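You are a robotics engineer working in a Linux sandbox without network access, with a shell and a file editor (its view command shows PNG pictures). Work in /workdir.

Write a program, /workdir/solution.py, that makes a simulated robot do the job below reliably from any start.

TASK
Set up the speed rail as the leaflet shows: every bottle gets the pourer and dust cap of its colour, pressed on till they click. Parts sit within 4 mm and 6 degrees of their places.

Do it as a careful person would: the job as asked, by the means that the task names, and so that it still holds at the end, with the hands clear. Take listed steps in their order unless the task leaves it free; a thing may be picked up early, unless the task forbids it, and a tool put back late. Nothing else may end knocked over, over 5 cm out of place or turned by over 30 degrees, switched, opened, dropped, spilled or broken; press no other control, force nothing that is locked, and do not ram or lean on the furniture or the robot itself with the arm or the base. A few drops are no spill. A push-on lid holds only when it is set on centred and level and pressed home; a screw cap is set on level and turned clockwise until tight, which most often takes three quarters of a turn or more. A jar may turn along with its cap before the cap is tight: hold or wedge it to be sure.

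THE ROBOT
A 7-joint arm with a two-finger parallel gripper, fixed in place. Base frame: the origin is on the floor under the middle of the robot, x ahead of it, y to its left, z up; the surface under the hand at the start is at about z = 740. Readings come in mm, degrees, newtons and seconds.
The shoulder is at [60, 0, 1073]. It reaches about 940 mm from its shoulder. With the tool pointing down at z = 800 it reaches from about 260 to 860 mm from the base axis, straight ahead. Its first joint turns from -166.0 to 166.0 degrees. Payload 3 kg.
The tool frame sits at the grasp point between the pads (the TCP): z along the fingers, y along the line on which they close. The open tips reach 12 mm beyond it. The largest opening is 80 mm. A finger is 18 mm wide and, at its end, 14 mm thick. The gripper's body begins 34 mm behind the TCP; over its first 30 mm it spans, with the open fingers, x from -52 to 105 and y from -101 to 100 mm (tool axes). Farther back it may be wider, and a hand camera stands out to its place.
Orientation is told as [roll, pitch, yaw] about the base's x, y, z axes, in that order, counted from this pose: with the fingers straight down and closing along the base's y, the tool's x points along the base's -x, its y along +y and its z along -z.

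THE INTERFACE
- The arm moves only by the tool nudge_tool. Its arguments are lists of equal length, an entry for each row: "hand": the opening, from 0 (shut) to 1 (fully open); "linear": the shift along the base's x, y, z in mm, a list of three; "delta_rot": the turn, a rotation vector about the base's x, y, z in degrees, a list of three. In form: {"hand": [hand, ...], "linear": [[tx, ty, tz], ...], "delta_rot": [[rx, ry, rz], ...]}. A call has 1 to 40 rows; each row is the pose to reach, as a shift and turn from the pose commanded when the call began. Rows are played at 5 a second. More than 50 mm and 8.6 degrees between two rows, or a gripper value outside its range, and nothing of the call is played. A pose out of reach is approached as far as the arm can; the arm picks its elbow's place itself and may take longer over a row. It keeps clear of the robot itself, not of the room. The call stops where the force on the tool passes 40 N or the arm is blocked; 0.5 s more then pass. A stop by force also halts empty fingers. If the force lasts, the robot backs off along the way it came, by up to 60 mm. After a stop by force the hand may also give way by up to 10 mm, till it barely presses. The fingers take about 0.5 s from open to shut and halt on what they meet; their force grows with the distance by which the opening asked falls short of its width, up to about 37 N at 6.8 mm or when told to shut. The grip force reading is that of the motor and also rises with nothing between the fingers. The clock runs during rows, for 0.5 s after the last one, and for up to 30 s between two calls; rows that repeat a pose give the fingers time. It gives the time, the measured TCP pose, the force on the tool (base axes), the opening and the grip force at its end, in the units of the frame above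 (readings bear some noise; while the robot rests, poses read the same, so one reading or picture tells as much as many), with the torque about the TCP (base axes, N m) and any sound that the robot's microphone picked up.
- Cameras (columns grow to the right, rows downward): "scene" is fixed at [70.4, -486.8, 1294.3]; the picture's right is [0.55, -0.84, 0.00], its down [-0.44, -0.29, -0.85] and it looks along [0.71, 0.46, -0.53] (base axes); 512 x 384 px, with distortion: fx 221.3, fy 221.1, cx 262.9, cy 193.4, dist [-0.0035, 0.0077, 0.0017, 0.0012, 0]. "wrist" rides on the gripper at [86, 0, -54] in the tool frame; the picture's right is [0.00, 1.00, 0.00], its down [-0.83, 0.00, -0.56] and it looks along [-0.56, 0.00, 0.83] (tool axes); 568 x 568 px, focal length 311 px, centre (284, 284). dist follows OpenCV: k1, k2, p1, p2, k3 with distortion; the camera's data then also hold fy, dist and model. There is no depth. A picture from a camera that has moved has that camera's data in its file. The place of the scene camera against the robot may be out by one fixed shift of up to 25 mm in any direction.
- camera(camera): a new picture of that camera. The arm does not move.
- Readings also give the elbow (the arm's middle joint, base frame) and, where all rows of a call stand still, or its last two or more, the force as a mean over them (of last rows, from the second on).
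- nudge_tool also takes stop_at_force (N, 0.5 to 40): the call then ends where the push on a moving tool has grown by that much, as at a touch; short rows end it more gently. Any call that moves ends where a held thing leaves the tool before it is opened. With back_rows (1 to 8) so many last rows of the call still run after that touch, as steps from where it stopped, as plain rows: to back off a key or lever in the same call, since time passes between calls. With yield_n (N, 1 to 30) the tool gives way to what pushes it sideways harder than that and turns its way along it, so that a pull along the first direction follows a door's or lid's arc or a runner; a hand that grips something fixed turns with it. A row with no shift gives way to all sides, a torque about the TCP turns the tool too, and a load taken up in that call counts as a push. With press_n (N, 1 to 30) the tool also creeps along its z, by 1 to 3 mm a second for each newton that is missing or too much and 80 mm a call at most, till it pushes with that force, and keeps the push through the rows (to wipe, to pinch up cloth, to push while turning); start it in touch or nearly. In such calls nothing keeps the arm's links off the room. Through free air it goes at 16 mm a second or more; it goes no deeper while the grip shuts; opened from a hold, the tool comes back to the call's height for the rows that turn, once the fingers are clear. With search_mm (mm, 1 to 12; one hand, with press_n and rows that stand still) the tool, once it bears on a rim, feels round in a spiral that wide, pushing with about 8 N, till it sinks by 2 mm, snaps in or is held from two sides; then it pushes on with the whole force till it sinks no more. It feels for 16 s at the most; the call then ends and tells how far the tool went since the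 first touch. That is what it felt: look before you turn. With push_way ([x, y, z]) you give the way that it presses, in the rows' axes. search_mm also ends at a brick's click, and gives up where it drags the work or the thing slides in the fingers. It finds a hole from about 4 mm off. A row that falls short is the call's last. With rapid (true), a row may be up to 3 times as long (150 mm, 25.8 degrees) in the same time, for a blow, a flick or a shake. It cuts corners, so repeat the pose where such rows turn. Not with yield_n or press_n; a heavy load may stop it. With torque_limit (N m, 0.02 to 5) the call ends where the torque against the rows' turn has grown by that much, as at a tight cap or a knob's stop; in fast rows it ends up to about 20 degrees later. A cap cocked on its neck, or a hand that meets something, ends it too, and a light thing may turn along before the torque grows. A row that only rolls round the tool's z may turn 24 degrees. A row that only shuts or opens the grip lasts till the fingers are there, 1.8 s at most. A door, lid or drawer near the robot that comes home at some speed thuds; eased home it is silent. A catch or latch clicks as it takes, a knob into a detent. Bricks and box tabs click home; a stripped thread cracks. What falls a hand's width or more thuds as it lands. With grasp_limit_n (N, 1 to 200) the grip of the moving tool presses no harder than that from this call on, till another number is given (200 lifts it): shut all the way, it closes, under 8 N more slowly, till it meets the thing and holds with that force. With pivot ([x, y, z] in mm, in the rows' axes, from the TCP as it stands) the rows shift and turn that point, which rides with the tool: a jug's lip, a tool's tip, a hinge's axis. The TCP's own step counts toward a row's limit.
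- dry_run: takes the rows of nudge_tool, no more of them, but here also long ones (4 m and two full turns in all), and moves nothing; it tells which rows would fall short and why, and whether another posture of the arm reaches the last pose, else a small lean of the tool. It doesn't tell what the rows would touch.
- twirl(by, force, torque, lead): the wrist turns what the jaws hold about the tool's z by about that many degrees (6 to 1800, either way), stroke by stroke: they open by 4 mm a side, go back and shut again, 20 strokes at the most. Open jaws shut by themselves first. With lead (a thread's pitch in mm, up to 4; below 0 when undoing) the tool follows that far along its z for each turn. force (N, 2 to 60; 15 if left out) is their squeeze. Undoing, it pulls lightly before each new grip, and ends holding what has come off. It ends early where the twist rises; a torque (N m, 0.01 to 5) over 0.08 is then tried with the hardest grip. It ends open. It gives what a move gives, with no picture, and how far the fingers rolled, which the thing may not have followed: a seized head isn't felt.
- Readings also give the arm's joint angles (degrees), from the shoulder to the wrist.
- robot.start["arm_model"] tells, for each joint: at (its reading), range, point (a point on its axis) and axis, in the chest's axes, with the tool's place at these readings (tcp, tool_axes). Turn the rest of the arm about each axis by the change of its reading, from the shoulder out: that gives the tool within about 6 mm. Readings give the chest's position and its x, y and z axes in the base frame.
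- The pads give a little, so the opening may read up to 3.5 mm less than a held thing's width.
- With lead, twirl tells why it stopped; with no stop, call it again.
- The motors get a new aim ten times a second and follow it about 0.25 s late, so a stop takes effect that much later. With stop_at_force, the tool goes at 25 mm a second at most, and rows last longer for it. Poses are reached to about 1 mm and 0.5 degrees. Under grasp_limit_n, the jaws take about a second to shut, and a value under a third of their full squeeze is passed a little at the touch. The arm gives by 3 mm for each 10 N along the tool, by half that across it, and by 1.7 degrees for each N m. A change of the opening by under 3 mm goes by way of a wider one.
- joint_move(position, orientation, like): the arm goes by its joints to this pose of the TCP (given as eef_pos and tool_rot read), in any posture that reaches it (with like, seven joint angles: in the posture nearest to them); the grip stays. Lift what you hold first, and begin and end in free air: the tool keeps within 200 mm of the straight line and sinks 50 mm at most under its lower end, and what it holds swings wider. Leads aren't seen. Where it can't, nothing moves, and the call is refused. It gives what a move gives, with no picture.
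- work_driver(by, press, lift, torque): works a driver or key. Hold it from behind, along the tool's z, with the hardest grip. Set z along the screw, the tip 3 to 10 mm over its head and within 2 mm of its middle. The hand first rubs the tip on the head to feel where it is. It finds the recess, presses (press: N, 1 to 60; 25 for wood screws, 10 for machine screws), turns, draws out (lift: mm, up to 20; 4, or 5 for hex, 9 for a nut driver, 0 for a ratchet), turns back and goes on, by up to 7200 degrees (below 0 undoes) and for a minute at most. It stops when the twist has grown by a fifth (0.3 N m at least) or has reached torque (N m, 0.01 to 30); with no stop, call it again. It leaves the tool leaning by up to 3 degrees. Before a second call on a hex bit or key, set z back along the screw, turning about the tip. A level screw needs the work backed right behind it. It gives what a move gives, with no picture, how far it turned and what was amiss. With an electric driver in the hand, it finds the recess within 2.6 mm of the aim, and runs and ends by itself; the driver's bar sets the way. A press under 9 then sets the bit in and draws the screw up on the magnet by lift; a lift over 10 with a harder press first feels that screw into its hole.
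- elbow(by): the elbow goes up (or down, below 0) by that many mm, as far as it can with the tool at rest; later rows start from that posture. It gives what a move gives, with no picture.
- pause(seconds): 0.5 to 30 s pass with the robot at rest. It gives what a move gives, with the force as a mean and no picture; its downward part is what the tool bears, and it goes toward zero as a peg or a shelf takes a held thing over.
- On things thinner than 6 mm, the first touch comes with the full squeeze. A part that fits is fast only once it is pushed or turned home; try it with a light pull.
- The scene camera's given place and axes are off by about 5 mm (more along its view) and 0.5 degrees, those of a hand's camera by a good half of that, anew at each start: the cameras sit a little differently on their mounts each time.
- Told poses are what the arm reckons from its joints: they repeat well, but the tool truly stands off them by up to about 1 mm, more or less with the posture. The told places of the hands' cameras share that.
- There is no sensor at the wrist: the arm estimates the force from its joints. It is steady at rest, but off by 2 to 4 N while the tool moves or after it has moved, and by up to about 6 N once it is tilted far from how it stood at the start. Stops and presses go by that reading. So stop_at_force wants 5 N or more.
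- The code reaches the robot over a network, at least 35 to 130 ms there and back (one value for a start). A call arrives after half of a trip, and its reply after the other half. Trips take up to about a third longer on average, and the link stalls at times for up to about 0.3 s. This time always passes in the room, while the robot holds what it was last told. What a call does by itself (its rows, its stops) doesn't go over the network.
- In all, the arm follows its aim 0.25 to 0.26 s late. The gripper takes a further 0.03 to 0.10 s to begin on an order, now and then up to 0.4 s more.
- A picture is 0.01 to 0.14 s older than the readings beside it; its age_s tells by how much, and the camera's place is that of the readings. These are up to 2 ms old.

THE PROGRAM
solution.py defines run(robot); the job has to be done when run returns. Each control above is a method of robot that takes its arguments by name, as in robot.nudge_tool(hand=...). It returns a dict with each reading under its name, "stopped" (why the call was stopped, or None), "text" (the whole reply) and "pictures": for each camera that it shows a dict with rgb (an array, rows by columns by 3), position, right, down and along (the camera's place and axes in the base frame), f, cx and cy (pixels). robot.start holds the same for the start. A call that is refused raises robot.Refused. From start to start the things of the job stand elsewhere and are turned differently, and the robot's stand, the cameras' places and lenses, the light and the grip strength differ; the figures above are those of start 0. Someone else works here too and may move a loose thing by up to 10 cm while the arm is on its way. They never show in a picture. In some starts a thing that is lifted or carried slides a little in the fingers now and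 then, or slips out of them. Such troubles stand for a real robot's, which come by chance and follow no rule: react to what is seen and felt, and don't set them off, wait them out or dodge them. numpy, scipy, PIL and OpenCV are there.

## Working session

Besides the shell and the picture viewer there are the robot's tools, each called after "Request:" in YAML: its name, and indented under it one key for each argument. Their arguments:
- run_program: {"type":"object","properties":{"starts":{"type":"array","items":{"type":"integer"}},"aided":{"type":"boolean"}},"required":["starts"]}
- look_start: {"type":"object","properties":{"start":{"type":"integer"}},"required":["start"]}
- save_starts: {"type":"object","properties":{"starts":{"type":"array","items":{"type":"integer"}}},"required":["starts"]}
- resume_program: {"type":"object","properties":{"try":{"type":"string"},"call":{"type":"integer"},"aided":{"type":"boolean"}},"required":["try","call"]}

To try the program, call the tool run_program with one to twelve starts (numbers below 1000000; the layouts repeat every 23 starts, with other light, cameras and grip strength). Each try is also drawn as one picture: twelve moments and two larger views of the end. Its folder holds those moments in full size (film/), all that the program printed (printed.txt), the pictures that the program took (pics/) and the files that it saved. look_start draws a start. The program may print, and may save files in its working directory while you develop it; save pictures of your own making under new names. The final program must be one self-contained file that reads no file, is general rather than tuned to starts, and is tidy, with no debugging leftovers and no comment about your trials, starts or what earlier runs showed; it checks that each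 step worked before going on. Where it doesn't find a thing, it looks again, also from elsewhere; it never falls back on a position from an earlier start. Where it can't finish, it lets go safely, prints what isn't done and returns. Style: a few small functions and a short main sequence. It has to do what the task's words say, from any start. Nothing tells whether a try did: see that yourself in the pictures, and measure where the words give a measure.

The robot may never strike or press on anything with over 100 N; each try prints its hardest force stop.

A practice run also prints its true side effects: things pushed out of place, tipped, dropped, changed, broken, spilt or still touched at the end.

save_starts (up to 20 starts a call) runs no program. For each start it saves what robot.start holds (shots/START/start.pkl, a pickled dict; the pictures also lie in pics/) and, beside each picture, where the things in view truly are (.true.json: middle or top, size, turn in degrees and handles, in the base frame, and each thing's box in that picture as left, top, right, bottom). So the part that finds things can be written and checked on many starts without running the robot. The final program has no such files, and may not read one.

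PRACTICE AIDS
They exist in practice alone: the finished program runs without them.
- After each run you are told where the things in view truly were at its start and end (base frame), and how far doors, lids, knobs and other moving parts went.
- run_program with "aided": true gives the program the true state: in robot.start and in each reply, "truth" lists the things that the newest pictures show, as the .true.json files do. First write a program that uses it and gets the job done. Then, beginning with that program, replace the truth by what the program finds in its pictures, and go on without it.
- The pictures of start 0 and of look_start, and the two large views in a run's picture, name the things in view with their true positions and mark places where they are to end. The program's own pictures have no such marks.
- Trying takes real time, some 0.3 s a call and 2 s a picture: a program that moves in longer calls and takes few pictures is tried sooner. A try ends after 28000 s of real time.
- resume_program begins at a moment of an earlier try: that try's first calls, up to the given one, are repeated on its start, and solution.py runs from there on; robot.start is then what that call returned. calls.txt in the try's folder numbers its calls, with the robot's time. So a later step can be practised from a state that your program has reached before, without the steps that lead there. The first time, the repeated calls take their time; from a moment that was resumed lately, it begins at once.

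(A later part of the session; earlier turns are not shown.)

```bash
cd /workdir; ls runs runs/003_start0 runs/003_start0/*/; cut -c1-400 runs/003_start0/printed.txt | head -60; tail -1 runs/003_start0/printed.txt | cut -c1-600; cat runs/003_start0/calls.txt | cut -c1-200 | head -5; cat runs/003_start0/pics/002_wrist.json
python3 -c "
from PIL import Image
import glob
f=sorted(glob.glob('runs/003_start0/pics/*wrist.png'));print(f)
im=Image.new('RGB',(568*3,568*2))
for j,g in enumerate(f[-6:]): im.paste(Image.open(g).rotate(180),(j%3*568,j//3*568))
im.save('/tmp/a.png')"
```

```text
runs:
003_start0

runs/003_start0:
calls.txt
film
film.png
pics
printed.txt
solution.py

runs/003_start0/film/:
00_0s.png
01_0s.png
02_5s.png
03_5s.png
04_5s.png
05_10s.png
06_10s.png
07_14s.png
08_14s.png
09_14s.png
10_14s.png
11_14s.png

runs/003_start0/pics/:
000_scene.json
000_scene.png
000_wrist.json
000_wrist.png
002_wrist.json
002_wrist.png
004_wrist.json
004_wrist.png
007_wrist.json
007_wrist.png
009_wrist.json
009_wrist.png
012_wrist.json
012_wrist.png
017_wrist.json
017_wrist.png
019_scene.json
019_scene.png
/workdir/runs/003_start0 ['.link', 'solution.py', 'printed.txt', 'pics'] 2
t: 2.3
eef_pos: [600.3, 0.0, 1093.1]
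tool_rot: [0.1, 0.2, 0.2]
wrist_force: [-1.4, 1.6, 0.8]
moment: [-0.01, -0.16, -0.16]
grip_width: 0.0
finger_force: 28.6
joint angles: [76.8, -8.1, -74.3, 117.5, -8.5, 65.2, 6.1]
elbow: [132.1, -40.0, 1388.9]
joints allow a turn about the tool's z of: [110.0, -250.0]
chest position: [-0.1, -0.0, 1073.0]
chest axes: [[1.0, 0.0, 0.0001], [0.0, 1.0, -0.0001], [-0.0001, 0.0001, 1.0]] [] ['stopped', 'text', 't', 'eef_pos', 'tool_rot', 'wrist_force', 'moment', 'grip_width', 'finger_force', 'joint angles', 'elbow', "joints allow a turn about the tool's z of", 'chest position', 'chest axes', 'truth', 'pictures'] 0.79923415184021
CAM taken ['stopped', 'text', 'taken', 'truth', 'pictures'] 0.7797954082489014
t: 4.1
eef_pos: [759.7, 19.6, 1059.5]
tool_rot: [0.2, -39.7, 0.1]
wrist_force: [-1.6, 1.9, 0.3]
moment: [-0.15, -0.2, -0.18]
grip_width: 79.9
finger_force: 0.1
joint angles: [47.7, 21.6, -45.8, 114.3, 43.7, 13.7, -30.0]
elbow: [217.9, 86.1, 1345.9]
joints allow a turn about the tool's z of: [160.0, -250.0]
chest position: [0.1, -0.1, 1073.0]
chest axes: [[1.0, 0.0, -0.0001], [0.0, 1.0, 0.0], [0.0001, 0.0, 1.0]] [] ['stopped', 'text', 't', 'eef_pos', 'tool_rot', 'wrist_force', 'moment', 'grip_width', 'finger_force', 'joint angles', 'elbow', "joints allow a turn about the tool's z of", 'chest position', 'chest axes', 'truth', 'pictures'] 0.6636724472045898
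CAM taken ['stopped', 'text', 'taken', 'truth', 'pictures'] 0.6054813861846924
t: 5.3
eef_pos: [760.3, -90.3, 1060.0]
tool_rot: [0.0, -40.0, 0.2]
wrist_force: [-1.9, 3.6, -0.2]
moment: [-0.25, -0.08, -0.18]
grip_width: 79.9
finger_force: 0.0
joint angles: [32.9, 20.9, -40.6, 111.6, 52.8, 17.8, -47.2]
elbow: [233.0, 48.0, 1345.9]
joints allow a turn about the tool's z of: [170.0, -240.0]
chest position: [0.1, -0.1, 1073.0]
chest axes: [[1.0, 0.0, -0.0001], [0.0, 1.0, 0.0], [0.0001, 0.0, 1.0]] [] ['stopped', 'text', 't', 'eef_pos', 'tool_rot', 'wrist_force', 'moment', 'grip_width', 'finger_force', 'joint angles', 'elbow', "joints allow a turn about the tool's z of", 'chest position', 'chest axes', 'truth', 'pictures'] 0.4116809368133545
CAM taken ['stopped', 'text', 'taken', 'truth', 'pictures'] 0.752662181854248
t: 6.5
eef_pos: [760.7, -199.5, 1060.2]
tool_rot: [0.1, -39.9, 0.2]
wrist_force: [-3.3, 1.8, -0.1]
moment: [0.01, -0.21, -0.16]
grip_width: 79.9
finger_force: 0.0
joint angles: [18.4, 24.0, -37.2, 105.0, 58.3, 25.6, -58.9]
elbow: [255.1, 12.0, 1335.0]
joints allow a turn about the tool's z of: [180.0, -230.0]
chest position: [0.1, -0.1, 1073.0]
chest axes: [[1.0, 0.0, -0.0001], [0.0, 1.0, 0.0], [0.0001, 0.0, 1.0]] [] ['stopped', 'text', 't', 'eef_pos', 'tool_rot', 'wrist_force', 'moment', 'grip_width', 'finger_force', 'joint angles', 'elbow', "joints allow a turn about the tool's z of", 'chest position', 'chest axes', 'truth', 'pictures'] 0.4017655849456787
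CAM taken ['stopped', 'text', 'taken', 'truth', 'pictures'] 0.6211049556732178
t: 8.3
eef_pos: [700.6, 19.6, 1000.6]
tool_rot: [0.1, -30.1, -0.1]
wrist_force: [-3.2, 1.2, 2.0]
moment: [0.06, -0.04, -0.05]
grip_width: 79.9
finger_force: 0.1
{'stopped': None, 'text': 'would fall short: row 1 (row 1: the arm is stretched; short by 269.0 mm and 0.0 degrees; no clear posture reaches the last pose from here)', 'would fall short': 'row 1 (row 1: the arm is stretched; short by 269.0 mm and 0.0 degrees; no clear posture reaches the last pose from here)', 'truth': [{'name': 'small rum bottle', 'centre': [775.0, -396.0, 822.0], 'size': [51.0, 51.0, 145.0], 'yaw': 46.0, 'tilt': 0, 'foot_top_z': [750.0, 895.0]}, {'name': 'small pineapple bottle', 'centre': [452.0, 13.0, 812.0], 'size': [51.0, 51.0, 145.0], 'yaw': -6.0, 'tilt': 0, 'foot_top_z
1 2.3 s nudge_tool
2 2.3 s camera
3 4.1 s nudge_tool
4 4.1 s camera
5 5.3 s nudge_tool
{"position": [513.4, 0.2, 1147.0], "right": [-0.0016, 1.0, 0.0014], "down": [0.8289, 0.0005, 0.5594], "along": [0.5594, 0.0021, -0.8289], "f": 310.9, "cx": 284.0, "cy": 284.0, "age_s": 0.131}['runs/003_start0/pics/000_wrist.png', 'runs/003_start0/pics/002_wrist.png', 'runs/003_start0/pics/004_wrist.png', 'runs/003_start0/pics/007_wrist.png', 'runs/003_start0/pics/009_wrist.png', 'runs/003_start0/pics/012_wrist.png', 'runs/003_start0/pics/017_wrist.png']
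```

View /tmp/a.png

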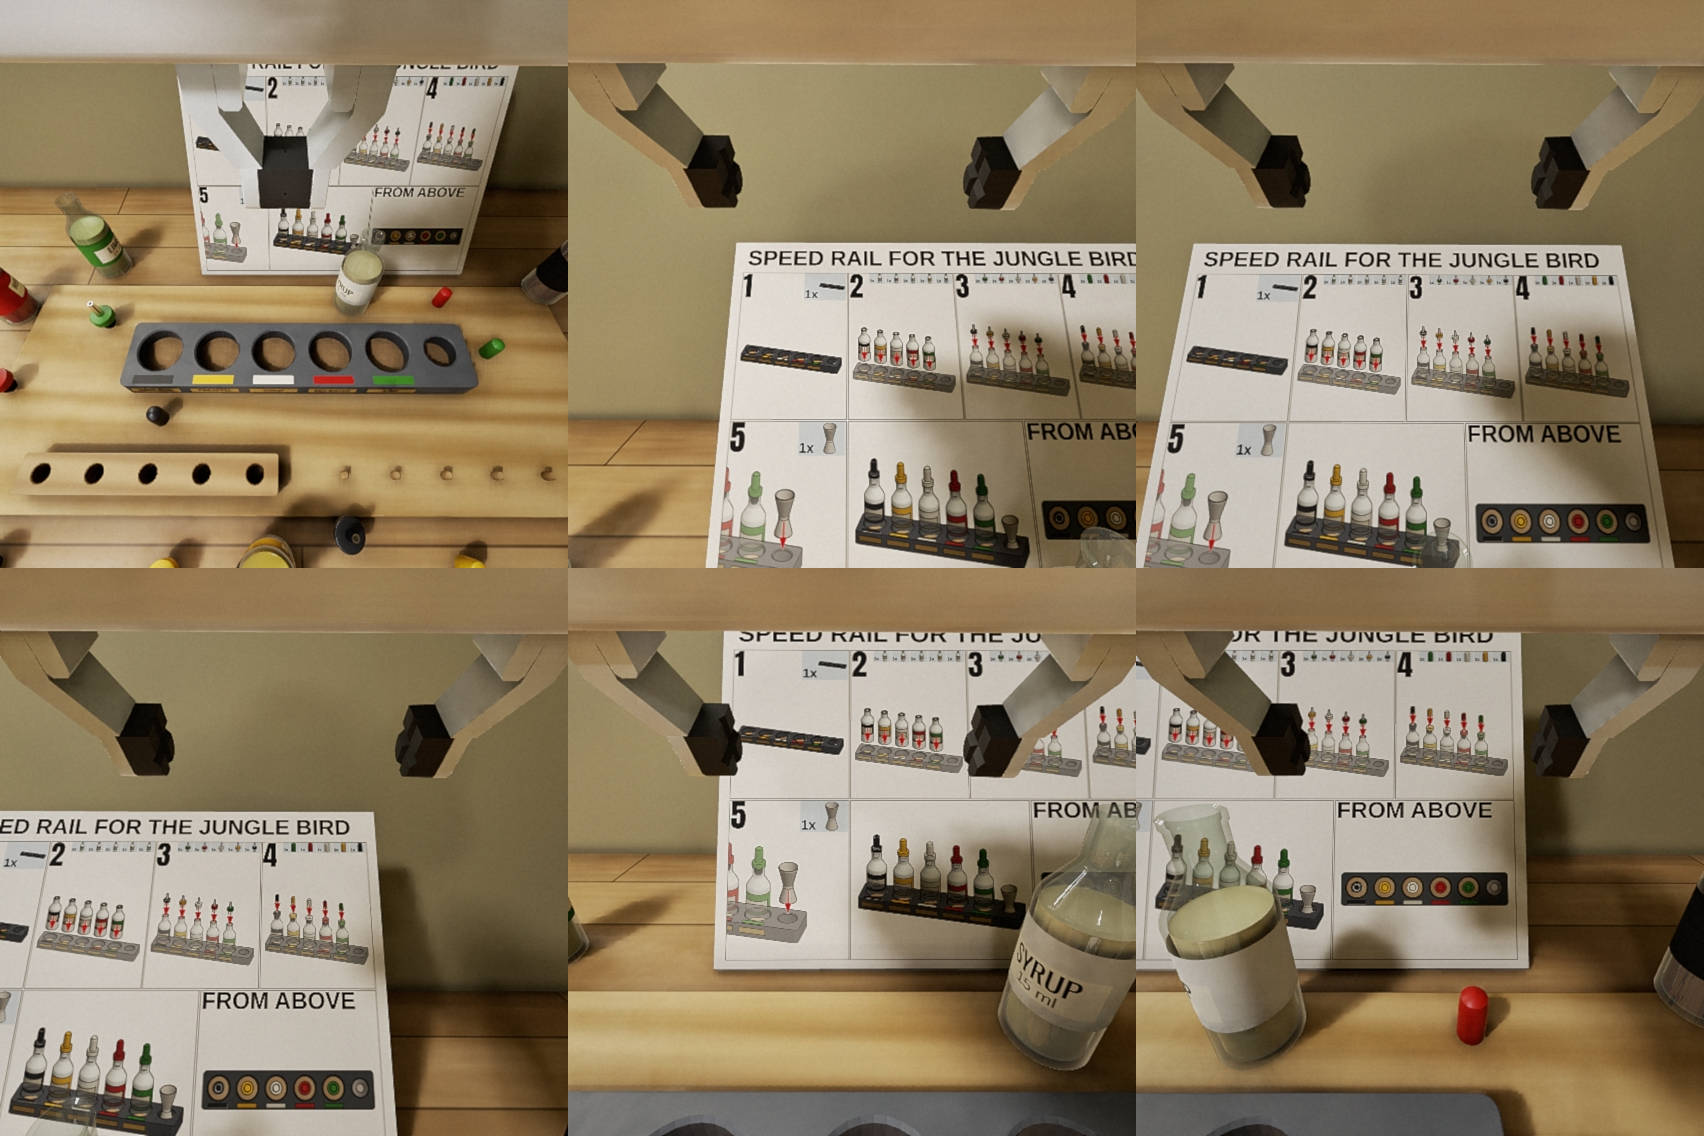

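```bash
cd /workdir; python3 -c "
from PIL import Image
a=Image.open('runs/003_start0/pics/012_wrist.png').rotate(180).crop((150,225,470,400)).resize((1600,875),Image.BICUBIC)
b=Image.open('runs/003_start0/pics/007_wrist.png').rotate(180).crop((150,270,510,410)).resize((1600,622),Image.BICUBIC)
im=Image.new('RGB',(1600,1497));im.paste(a,(0,0));im.paste(b,(0,875));im.resize((1200,1123)).save('/tmp/a.png')"; which gcc g++ cc clang rustc go; python3 -c "import torch" ; python3 -c "import sklearn"; python3 -c "import numba";python3 -c "import mujoco"; python3 -c "import matplotlib"; ls $(python3 -c "import numpy,os;print(os.path.dirname(os.path.dirname(numpy.__file__)))"); lscpu | grep -E "Model name|Flags" | cut -c1-1500; df -h /workdir /tmp
```

```text
OpenGL
PIL
__pycache__
absl
absl_py-2.2.2.dist-info
etils
etils-1.12.0.dist-info
fsspec
fsspec-2024.12.0.dist-info
glfw
glfw-2.10.0.dist-info
importlib_resources
importlib_resources-6.4.4.dist-info
mujoco
mujoco-3.10.0.dist-info
mujoco.libs
numpy
numpy-2.3.5.dist-info
numpy.libs
pillow-12.3.0.dist-info
pillow.libs
pyopengl-3.1.10.dist-info
scipy
scipy-1.16.1.dist-info
scipy.libs
typing_extensions-4.15.0.dist-info
typing_extensions.py
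zipp
zipp-3.21.0.dist-info
Filesystem      Size  Used Avail Use% Mounted on
/dev/vda        252G  1.5G   80G   2% /
/dev/vda        252G  1.5G   80G   2% /which: no gcc in (/usr/local/sbin:/usr/local/bin:/usr/sbin:/usr/bin:/sbin:/bin)
which: no g++ in (/usr/local/sbin:/usr/local/bin:/usr/sbin:/usr/bin:/sbin:/bin)
which: no cc in (/usr/local/sbin:/usr/local/bin:/usr/sbin:/usr/bin:/sbin:/bin)
which: no clang in (/usr/local/sbin:/usr/local/bin:/usr/sbin:/usr/bin:/sbin:/bin)
which: no rustc in (/usr/local/sbin:/usr/local/bin:/usr/sbin:/usr/bin:/sbin:/bin)
which: no go in (/usr/local/sbin:/usr/local/bin:/usr/sbin:/usr/bin:/sbin:/bin)
Traceback (most recent call last):
  File "<string>", line 1, in <module>
    import torch
ModuleNotFoundError: No module named 'torch'
Traceback (most recent call last):
  File "<string>", line 1, in <module>
    import sklearn
ModuleNotFoundError: No module named 'sklearn'
Traceback (most recent call last):
  File "<string>", line 1, in <module>
    import numba
ModuleNotFoundError: No module named 'numba'
Traceback (most recent call last):
  File "<string>", line 1, in <module>
    import matplotlib
ModuleNotFoundError: No module named 'matplotlib'
bash: lscpu: command not found
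```

View /tmp/a.png

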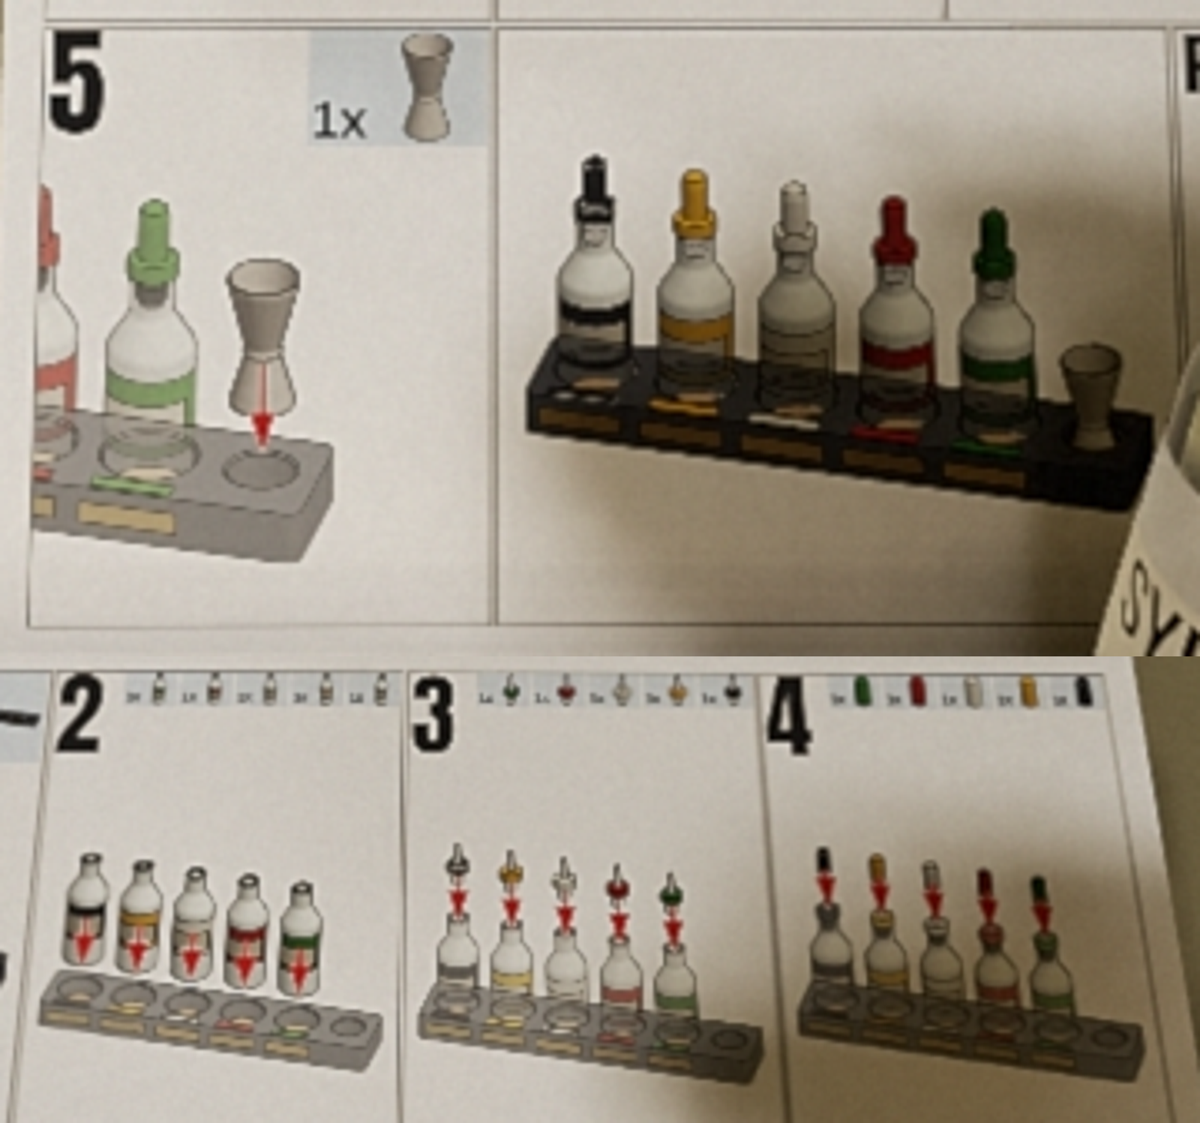

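View /workdir/runs/003_start0/film.png

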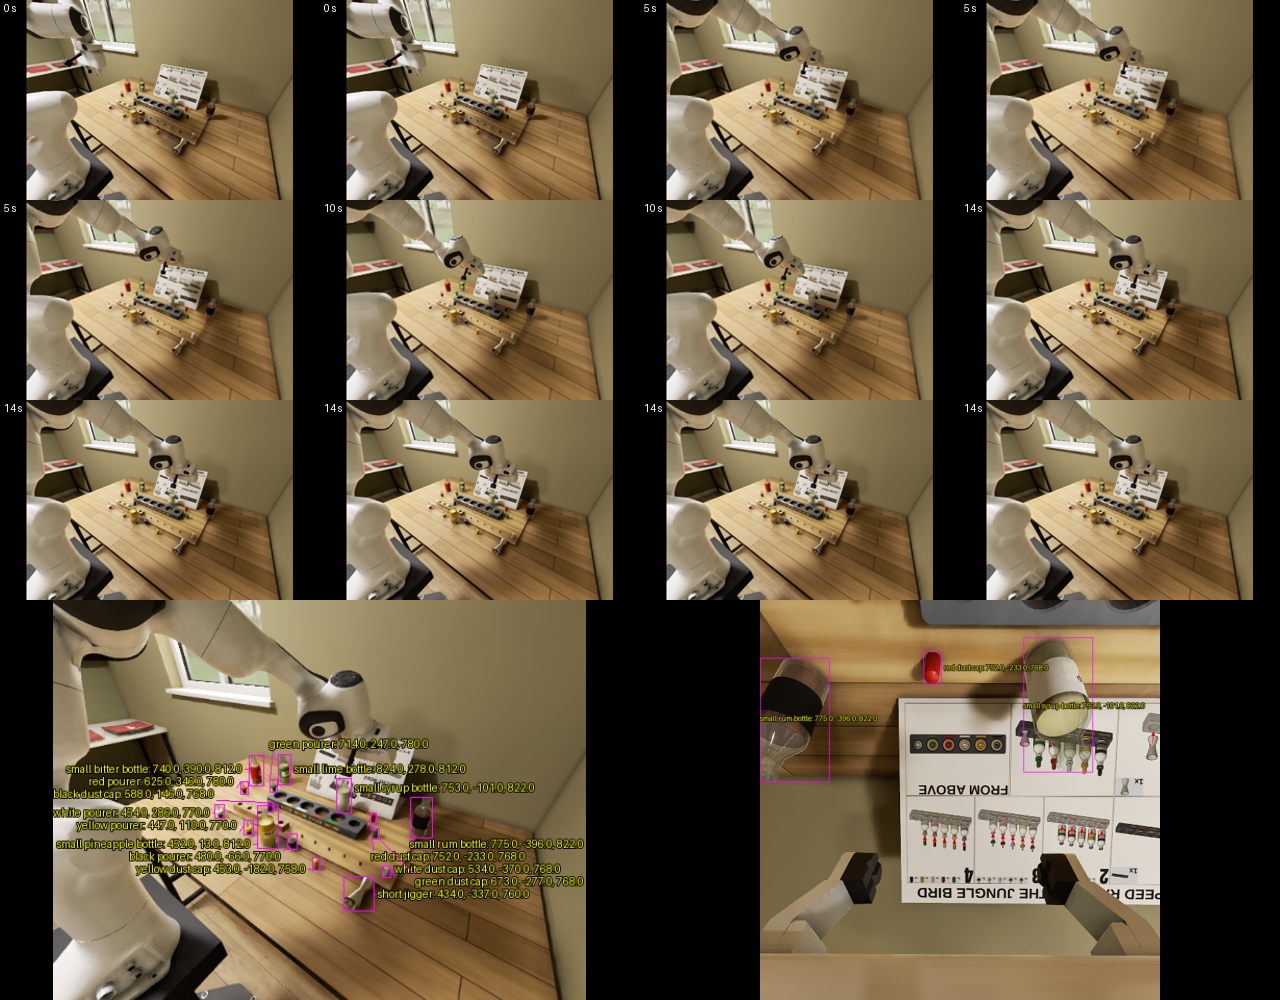

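```bash
mkdir -p /workdir/dev; cd /workdir; cat > dev/ex.py <<'E'
import numpy as np, pickle
from scipy.spatial.transform import Rotation as Rot
R0=np.diag([-1.,1,-1])
def E(r,p,y): return Rot.from_euler('xyz',[r,p,y],degrees=True).as_matrix()@R0
class Ex:
    def __init__(s,robot):
        s.r=robot; s.last=robot.start; s.p=np.array(robot.start['eef_pos'],float); s.R=E(*robot.start['tool_rot']); s.hand=1; s.shots=[]; s.log=[]
    def go(s,p,R=None,hand=None,step=40,hold=0,**kw):
        if R is None: R=s.R
        if hand is not None: s.hand=hand
        d=np.array(p)-s.p; rv=Rot.from_matrix(R@s.R.T).as_rotvec(degrees=True)
        n=int(max(np.linalg.norm(d)/step,np.linalg.norm(rv)/8))+1
        k=np.minimum(np.arange(1,n+1+hold)[:,None]/n,1)
        r=s.r.nudge_tool(hand=[s.hand]*len(k),linear=(k*d).tolist(),delta_rot=(k*rv).tolist(),**kw)
        s.p=np.array(p,float); s.R=R; s.last=r
        s.log.append((s.p,s.R,{a:b for a,b in r.items() if a!='truth'}))
        if r['stopped'] or np.linalg.norm(s.p-r['eef_pos'])>5:
            print('STOP',p,r['text'][:300]); s.sync()
        return r
    def sync(s):
        s.p=np.array(s.last['eef_pos'],float); s.R=E(*s.last['tool_rot'])
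    def cam(s,c='wrist',tag=''):
        r=s.r.camera(camera=c)
        s.shots.append(dict(r['pictures'][c],cam=c,tag=tag,read={a:b for a,b in s.last.items() if a not in('truth','pictures')},truth=r.get('truth')))
    def view(s,t,dist,yaw,pitch,roll=0,tag='',via=None):
        R=E(roll,pitch,yaw); a=R@np.array([-np.sin(.45),0,np.cos(.45)])
        p=np.array(t)-dist*a-R@[86.2,0,-53.7]
        if via:
            s.go([*s.p[:2],max(via,s.p[2])]); s.go([*p[:2],max(via,p[2])],R)
        s.go(p,R,hold=2); s.cam(tag=tag)
    def save(s): pickle.dump((s.shots,s.log),open('shots.pkl','wb'))
E
cat > solution.py <<'E'
import sys; sys.path.insert(0,'/workdir/dev')
from ex import *
def run(robot):
    x=Ex(robot)
    for t,d,yaw,pitch,roll in [([620,0,770],380,0,0,0),([620,0,770],330,0,20,0),([620,0,770],330,60,10,0),([620,0,770],330,-60,10,0),([620,0,770],350,-110,15,0),([660,0,770],330,0,-15,0),([620,0,770],330,0,5,25),([620,0,770],330,0,5,-25),
        ([620,250,760],330,0,10,0),([620,-250,760],330,0,10,0),([850,0,850],400,0,-25,0),([850,0,850],400,40,-20,0),([850,0,850],400,-40,-20,0),([900,150,800],380,-80,-20,0),([900,-200,800],380,70,-20,0),
        ([660,-130,780],210,0,15,0),([660,0,780],210,0,15,0),([660,100,780],230,0,15,0),([540,130,770],240,0,15,0),([540,-150,750],200,0,5,0)]:
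        x.view(t,d,yaw,pitch,roll,'rail',via=1000)
    for t,d,yaw,pitch in [([455,15,750],130,0,15),([455,15,750],130,50,0),([455,15,750],130,-50,0),([445,100,760],130,0,-25),([475,-60,750],130,0,-25),([381,-257,765],170,0,20),([381,-257,765],170,-80,20),([508,349,830],170,30,-35),([508,349,830],190,70,-35),([508,349,895],150,30,20)]:
        x.view(t,d,yaw,pitch,0,'part',via=960)
    sc=robot.start['pictures']['scene']
    x.go([450,400,1050],E(0,0,0))
    for rpy,p in [((0,0,0),[450,400,1100]),((0,0,90),[450,400,1100]),((45,0,0),[450,450,1150]),((0,-45,90),[450,450,1150]),((0,-90,90),[450,450,1200]),((0,-90,0),[550,450,1200]),((90,0,0),[450,450,1200])]:
        x.go(p,E(*rpy),hold=2); x.cam('scene')
    x.save()
E
```

```text
(no output)
```

Request:
run_program:
  starts: [1]
  aided: true

```text
start 1: the program ran to its end; ended at 177 s after 135 calls; force stops 0; side effects: none; picture: runs/004_start1/film.png
truly, at the start (base frame, mm): small rum bottle middle [669.0, -491.0, 765.0], turned 0.0 degrees; small pineapple bottle middle [637.0, 248.0, 822.0], turned -66.0 degrees; small syrup bottle middle [381.0, -257.0, 765.0], turned -84.0 degrees; small bitter bottle middle [758.0, 279.0, 822.0], turned -40.0 degrees; small lime bottle middle [508.0, 349.0, 822.0], turned 160.0 degrees; short jigger middle [763.0, -13.0, 791.0], turned 25.0 degrees; black pourer middle [441.0, 137.0, 770.0], turned 109.0 degrees; black dust cap middle [469.0, -30.0, 749.0], turned 87.0 degrees; yellow pourer middle [735.0, 377.0, 770.0], turned 118.0 degrees; yellow dust cap middle [504.0, -359.0, 768.0], turned 76.0 degrees; white pourer middle [443.0, 56.0, 757.0], turned 81.0 degrees; white dust cap middle [773.0, -179.0, 768.0], turned 116.0 degrees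; red pourer middle [734.0, 124.0, 780.0], turned 24.0 degrees; red dust cap middle [728.0, -238.0, 768.0], turned 56.0 degrees; green pourer middle [750.0, -94.0, 780.0], turned 66.0 degrees; green dust cap middle [481.0, -92.0, 758.0], turned 127.0 degrees
truly, at the end (base frame, mm): small pineapple bottle middle [637.0, 248.0, 822.0], turned -66.0 degrees; small syrup bottle middle [381.0, -257.0, 765.0], turned -84.0 degrees; small bitter bottle middle [758.0, 279.0, 822.0], turned -40.0 degrees; small lime bottle middle [508.0, 349.0, 822.0], turned 160.0 degrees; short jigger middle [763.0, -13.0, 791.0], turned 25.0 degrees; black pourer middle [441.0, 137.0, 770.0], turned 109.0 degrees; yellow pourer middle [735.0, 377.0, 770.0], turned 118.0 degrees; white pourer middle [443.0, 56.0, 757.0], turned 81.0 degrees; white dust cap middle [773.0, -179.0, 768.0], turned 116.0 degrees; red pourer middle [734.0, 124.0, 780.0], turned 24.0 degrees; red dust cap middle [728.0, -238.0, 768.0], turned 56.0 degrees; green pourer middle [750.0, -94.0, 780.0], turned 66.0 degrees
STOP [np.float64(869.9623564117285), np.float64(320.3519419863209), np.float64(1044.023721423227)] t: 62.5
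eef_pos: [808.6, 245.9, 1067.2]
tool_rot: [0.1, -20.0, -65.0]
wrist_force: [2.4, 0.0, -0.8]
moment: [0.1, 0.36, -0.27]
grip_width: 80.0
finger_force: 0.1
joint angles: [27.9, 58.7, -14.2, 30.7, -7.8, 89.8, 85.5]
elbow: [344.9, 128.1, 1169.0]
out of reach, approached as far as the arm can: ro
STOP [ 869.96235641  320.35194199 1044.02372142] t: 63.4
eef_pos: [807.5, 245.2, 1066.8]
tool_rot: [0.0, -20.0, -65.0]
wrist_force: [3.5, 0.8, -0.6]
moment: [0.03, 0.43, -0.33]
grip_width: 80.0
finger_force: 0.1
joint angles: [28.3, 56.9, -14.2, 34.0, -8.1, 88.3, 85.7]
elbow: [340.9, 128.0, 1179.1]
out of reach, approached as far as the arm can: r
STOP [np.float64(840.8373914241055), np.float64(-362.54793113830266), np.float64(1044.023721423227)] t: 68.5
eef_pos: [835.4, -255.9, 1048.1]
tool_rot: [0.0, -19.8, 46.3]
wrist_force: [1.1, 0.4, 0.8]
moment: [0.05, 0.06, -0.12]
grip_width: 80.0
finger_force: 0.0
joint angles: [-25.0, 63.0, 8.5, 26.3, 10.8, 83.4, -68.4]
elbow: [354.0, -123.1, 1144.1]
out of reach, approached as far as the arm can: r
STOP [ 840.83739142 -362.54793114 1044.02372142] t: 69.3
eef_pos: [834.2, -257.3, 1048.3]
tool_rot: [-0.2, -19.9, 46.8]
wrist_force: [1.5, 0.5, 0.9]
moment: [-0.01, 0.13, -0.15]
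grip_width: 80.0
finger_force: 0.1
joint angles: [-25.0, 65.3, 9.1, 22.0, 10.1, 85.4, -68.6]
elbow: [357.2, -123.9, 1131.1]
out of reach, approached as far as the arm can:
```

```bash
cd /workdir; cat > dev/u.py <<'E'
import pickle,json,glob,numpy as np,cv2,sys
from PIL import Image
from scipy.spatial.transform import Rotation as Rot
np.set_printoptions(precision=2,suppress=True,linewidth=200)
def mont(ims,cols,path='/tmp/a.png',size=None,labels=None):
    ims=[np.ascontiguousarray(i) for i in ims]
    if size: ims=[cv2.resize(i,size,interpolation=cv2.INTER_AREA if size[0]<i.shape[1] else cv2.INTER_CUBIC) for i in ims]
    h=max(i.shape[0] for i in ims);w=max(i.shape[1] for i in ims);rows=-(-len(ims)//cols)
    o=np.zeros((rows*h,cols*w,3),np.uint8)
    for k,i in enumerate(ims):
        if i.ndim==2:i=np.dstack([i]*3)
        i=np.clip(i,0,255).astype(np.uint8).copy()
        cv2.putText(i,str(labels[k] if labels else k),(3,14),0,.5,(255,0,255),1)
        o[k//cols*h:k//cols*h+i.shape[0],k%cols*w:k%cols*w+i.shape[1]]=i
    Image.fromarray(o).save(path)
E
cat > t.py <<'E'
import sys;sys.path.insert(0,'dev')
from u import *
from ex import E
S,L=pickle.load(open('runs/004_start1/shots.pkl','rb'))
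mont([s['rgb'] for s in S if s['tag']=='part'][:9],3,size=(500,500))
mont([s['rgb'] for s in S if s['cam']=='scene'][:6],3,'/tmp/b.png')
for s in S[:12]:
    r=s['read'];R=E(*r['tool_rot'])
    print(R.T@(s['position']-r['eef_pos']),Rot.from_matrix(R.T@np.c_[s['right'],s['down'],s['along']]).as_euler('xyz',True),r['wrist_force'],r['joint angles'])
print(np.array([np.r_[p-r['eef_pos'],Rot.from_matrix(R@E(*r['tool_rot']).T).as_rotvec(True)] for p,R,r in L[2:36:3]]))
E
python3 t.py
```

```text
[ 86.4  -0.2 -53.7] [-34.24  -0.01  90.04] [0.9, 0.0, 1.4] [0.0, -10.6, 0.0, 132.6, 0.0, 58.0, 0.0]
[ 86.14  -0.31 -54.09] [-34.21  -0.01  89.99] [1.7, 1.4, 1.1] [0.0, 22.2, 0.0, 93.3, 0.1, 84.6, -0.1]
[ 86.47  -0.2  -54.11] [-34.22   0.01  90.09] [1.6, 0.8, 2.2] [-3.0, 6.7, 4.3, 117.1, -10.3, 61.9, -53.2]
[ 85.81  -0.16 -54.22] [-34.27   0.05  90.06] [1.0, 0.4, 2.1] [0.5, 6.7, -1.7, 117.0, 9.9, 61.9, 53.7]
[ 85.89   0.49 -54.03] [-34.17   0.02  90.  ] [-2.3, -0.4, 0.6] [0.1, 2.0, -4.0, 122.4, 18.3, 52.9, 95.4]
[ 86.13  -0.71 -53.9 ] [-34.2   -0.    90.04] [2.0, 2.4, 1.2] [4.9, -10.3, -5.1, 148.4, -1.7, 26.8, 1.1]
[ 86.06  -0.72 -53.82] [-34.25  -0.01  89.99] [0.5, 2.2, 1.3] [0.2, 9.5, -19.1, 118.0, 27.1, 68.6, -31.4]
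[ 86.2   -0.14 -54.02] [-34.18  -0.04  90.07] [0.8, 1.2, 2.6] [23.0, 9.1, -5.1, 118.0, -23.3, 67.4, 28.7]
[ 86.01  -0.33 -53.71] [-34.28   0.04  90.07] [0.5, -0.2, 2.0] [22.1, 17.3, 1.5, 103.0, 3.8, 68.7, 22.1]
[ 85.64  -0.53 -53.88] [-34.25   0.03  90.05] [0.1, 1.6, 1.8] [-7.9, 18.0, -17.3, 103.0, 1.3, 68.8, -25.3]
[ 86.1   -0.26 -53.8 ] [-34.25  -0.03  90.04] [0.9, 1.1, 0.0] [4.9, -5.4, -4.8, 130.5, -0.9, 30.2, 0.8]
[ 86.21  -0.6  -53.91] [-34.2    0.03  90.01] [-0.2, 0.8, -0.5] [-2.8, 11.7, -12.3, 101.9, 22.5, 56.7, -65.3]
[[ 0.31  0.1  -0.03  0.    0.    0.  ]
 [ 0.08 -0.2  -0.32 -0.09 -0.1   0.03]
 [-0.2  -0.39 -0.19  0.05  0.09  0.08]
 [ 0.   -0.31  0.11  0.05 -0.09 -0.02]
 [-0.03 -0.05  0.34  0.06 -0.13  0.07]
 [-0.09  0.   -0.29 -0.1   0.1  -0.03]
 [ 0.31 -0.19 -0.2   0.    0.2  -0.  ]
 [-0.29  0.19  0.1  -0.    0.1   0.  ]
 [ 0.01  0.1  -0.09  0.    0.1   0.1 ]
 [ 0.21  0.1  -0.09  0.    0.1   0.1 ]
 [ 0.52  0.1  -0.14 -0.09 -0.3   0.16]
 [ 0.81 -0.4   0.17  0.01  0.14  0.13]]
```

View /tmp/a.png

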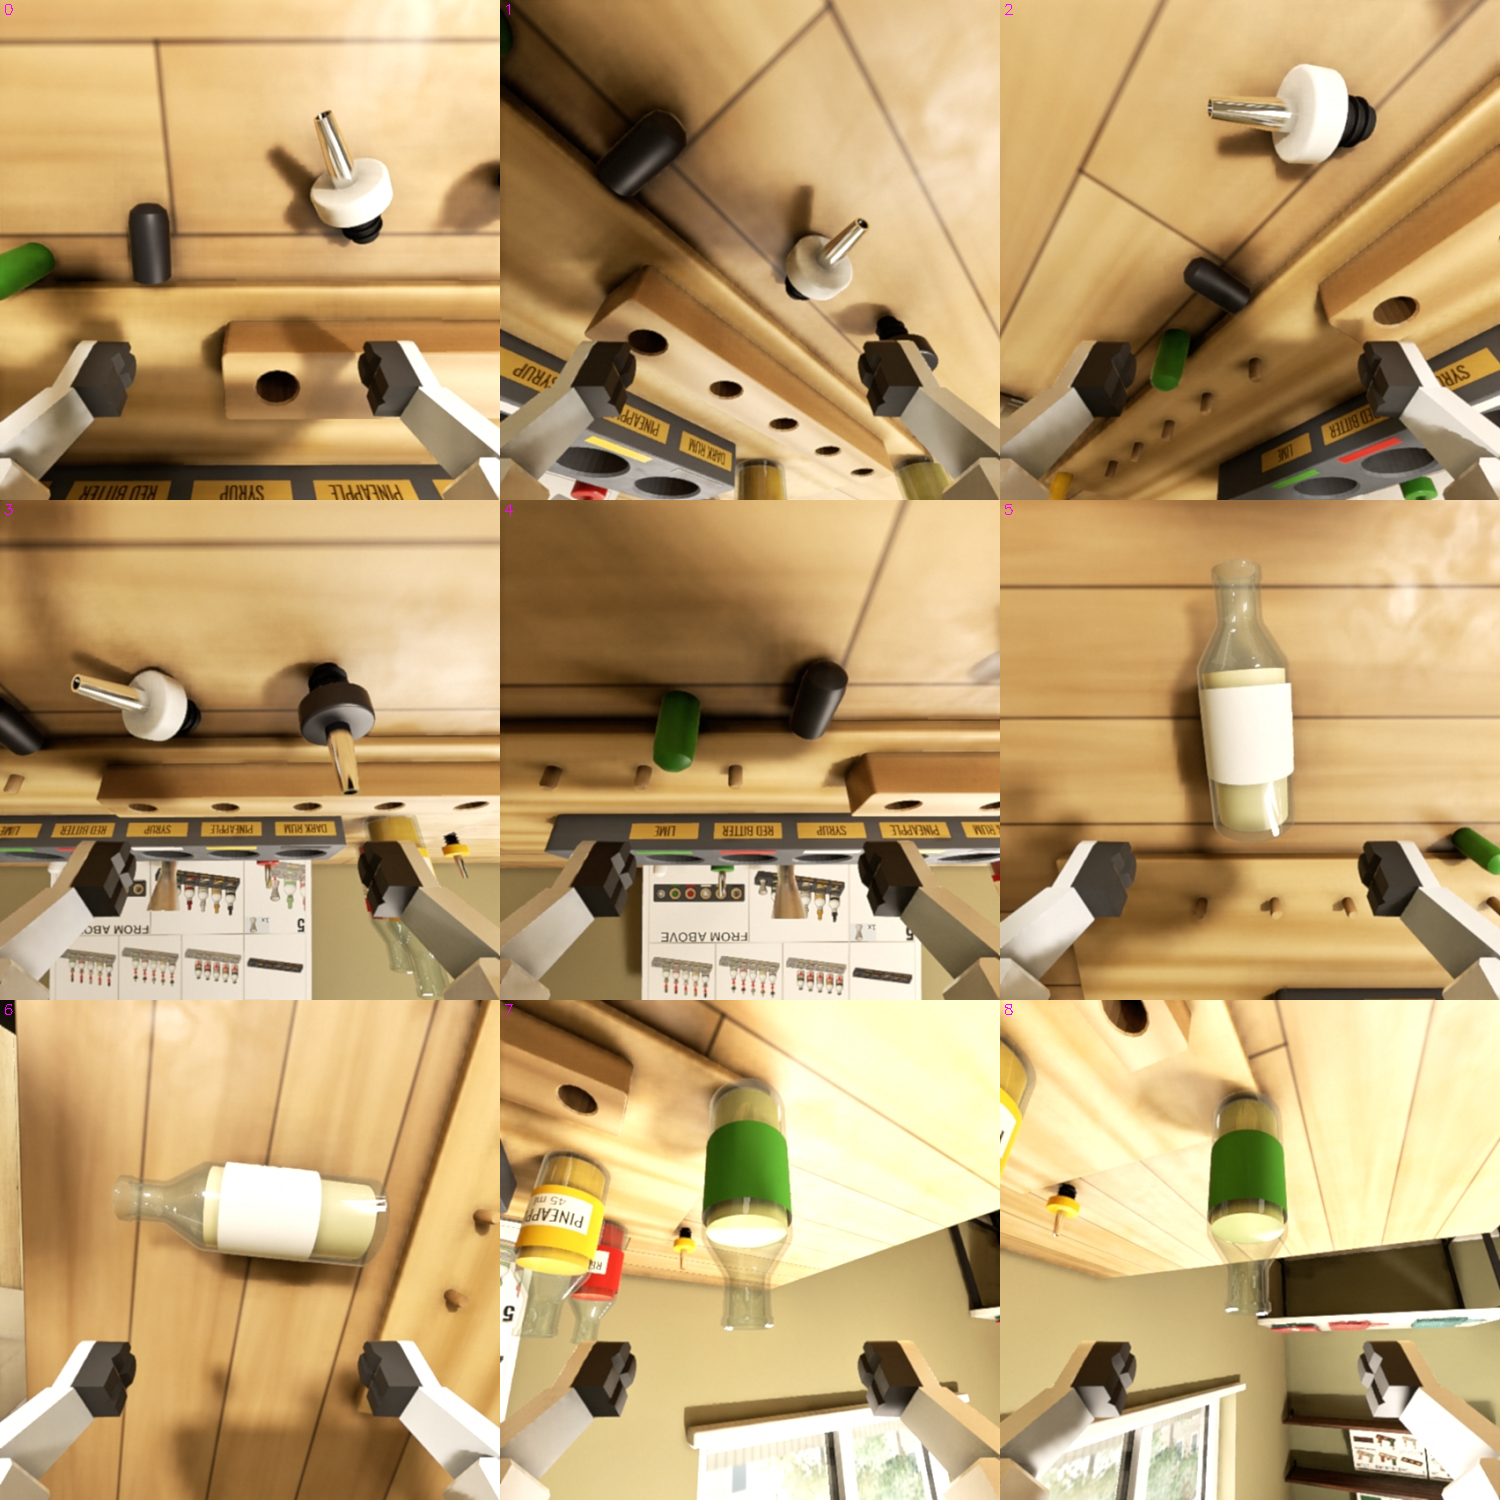

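View /tmp/b.png

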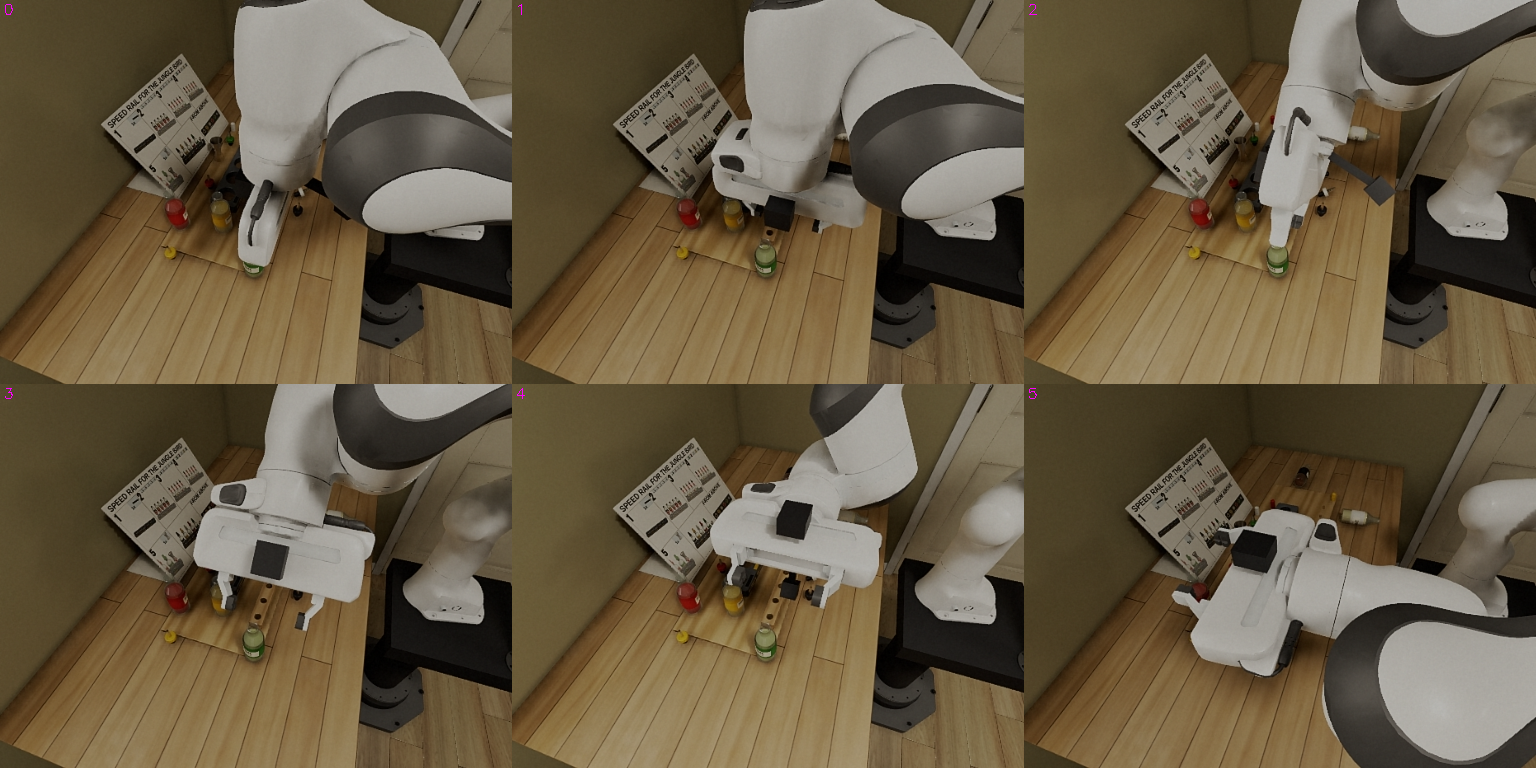

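```bash
cd /workdir; cat > dev/ba.py <<'E'
from u import *
from scipy.optimize import least_squares
def axes(s): return np.c_[s['right'],s['down'],s['along']]
def corr(s,c):
    A=Rot.from_matrix(axes(s)).as_matrix()
    return s['position']+A@c[:3], A@Rot.from_rotvec(c[3:6],degrees=True).as_matrix()
def proj(s,c,P):
    o,A=corr(s,c);q=(np.asarray(P)-o)@A
    f=s['f']*(1+(c[6] if len(c)>6 else 0)/100)
    return q[...,:2]/q[...,2:]*f+283.5
def rays(s,c,uv):
    o,A=corr(s,c);f=s['f']*(1+(c[6] if len(c)>6 else 0)/100)
    d=np.c_[(np.atleast_2d(uv)-283.5)/f,np.ones(len(np.atleast_2d(uv)))]@A.T
    return o,d/np.linalg.norm(d,axis=1,keepdims=True)
def ortho(s,c,o,ex,ey,nx,ny,res):
    P=np.array(o,float)+np.arange(nx)[None,:,None]*res*np.array(ex,float)+np.arange(ny)[:,None,None]*res*np.array(ey,float)
    uv=proj(s,c,P).astype(np.float32)
    return cv2.remap(s['rgb'],uv[...,0],uv[...,1],cv2.INTER_CUBIC)
def tri(obs,c):
    A=np.zeros((3,3));b=np.zeros(3)
    for s,uv in obs:
        o,d=rays(s,c,np.array(uv,float));M=np.eye(3)-np.outer(d[0],d[0]);A+=M;b+=M@o
    return np.linalg.solve(A,b)
def calib(S,n=6):
    sift=cv2.SIFT_create(contrastThreshold=.015,enable_precise_upscale=True)
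    m=np.full((568,568),255,np.uint8);m[350:,:190]=0;m[350:,380:]=0;m[495:]=0
    F=[sift.detectAndCompute(cv2.cvtColor(s['rgb'],cv2.COLOR_RGB2GRAY),m) for s in S]
    M=[]
    for i in range(len(S)):
        for j in range(i):
            mm=[a for a,b in cv2.BFMatcher().knnMatch(F[i][1],F[j][1],k=2) if a.distance<.7*b.distance]
            if len(mm)>10: M.append((i,j,np.array([F[i][0][a.queryIdx].pt for a in mm]),np.array([F[j][0][a.trainIdx].pt for a in mm])))
    def res(c):
        r=[]
        for i,j,a,b in M:
            o1,d1=rays(S[i],c,a);o2,d2=rays(S[j],c,b);t=o2-o1
            n1=np.cross(t,d1);n2=np.cross(t,d2)
            r.append(311*(n1*d2).sum(1)/np.sqrt((n1**2).sum(1)+(n2**2).sum(1)))
        return np.concatenate(r)
    c=np.zeros(n)
    for fs in (3,1,.3): c=least_squares(res,c,loss='cauchy',f_scale=fs).x
    r=res(c);print(len(r),np.median(abs(r)),c)
    return c
E
cat > t.py <<'E'
import sys;sys.path.insert(0,'dev')
from ba import *
S,L=pickle.load(open('runs/004_start1/shots.pkl','rb'))
W=[s for s in S if s['cam']=='wrist']
c=calib(W);calib(W,7);calib(W[:8]);calib(W[8:20]);calib(W[:4])
np.save('dev/c1.npy',c)
mont([s['rgb'] for s in W[:20]],5,size=(320,320))
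E
python3 t.py
```

```text
10485 1.4242040510623408 [ 0.88 -1.59  7.23  0.04  0.06  0.05]
10485 1.398375948240339 [ 0.86 -1.65  6.42  0.02  0.07  0.04  0.22]
2549 0.3642192740716072 [ 0.73 -2.02  6.15 -0.05  0.12 -0.02]
1922 2.6561524450417853 [ 0.37 -1.58  7.52  0.11  0.09  0.04]
582 0.414901549870396 [ 1.02 -2.64  5.75 -0.16  0.1  -0.03]
```

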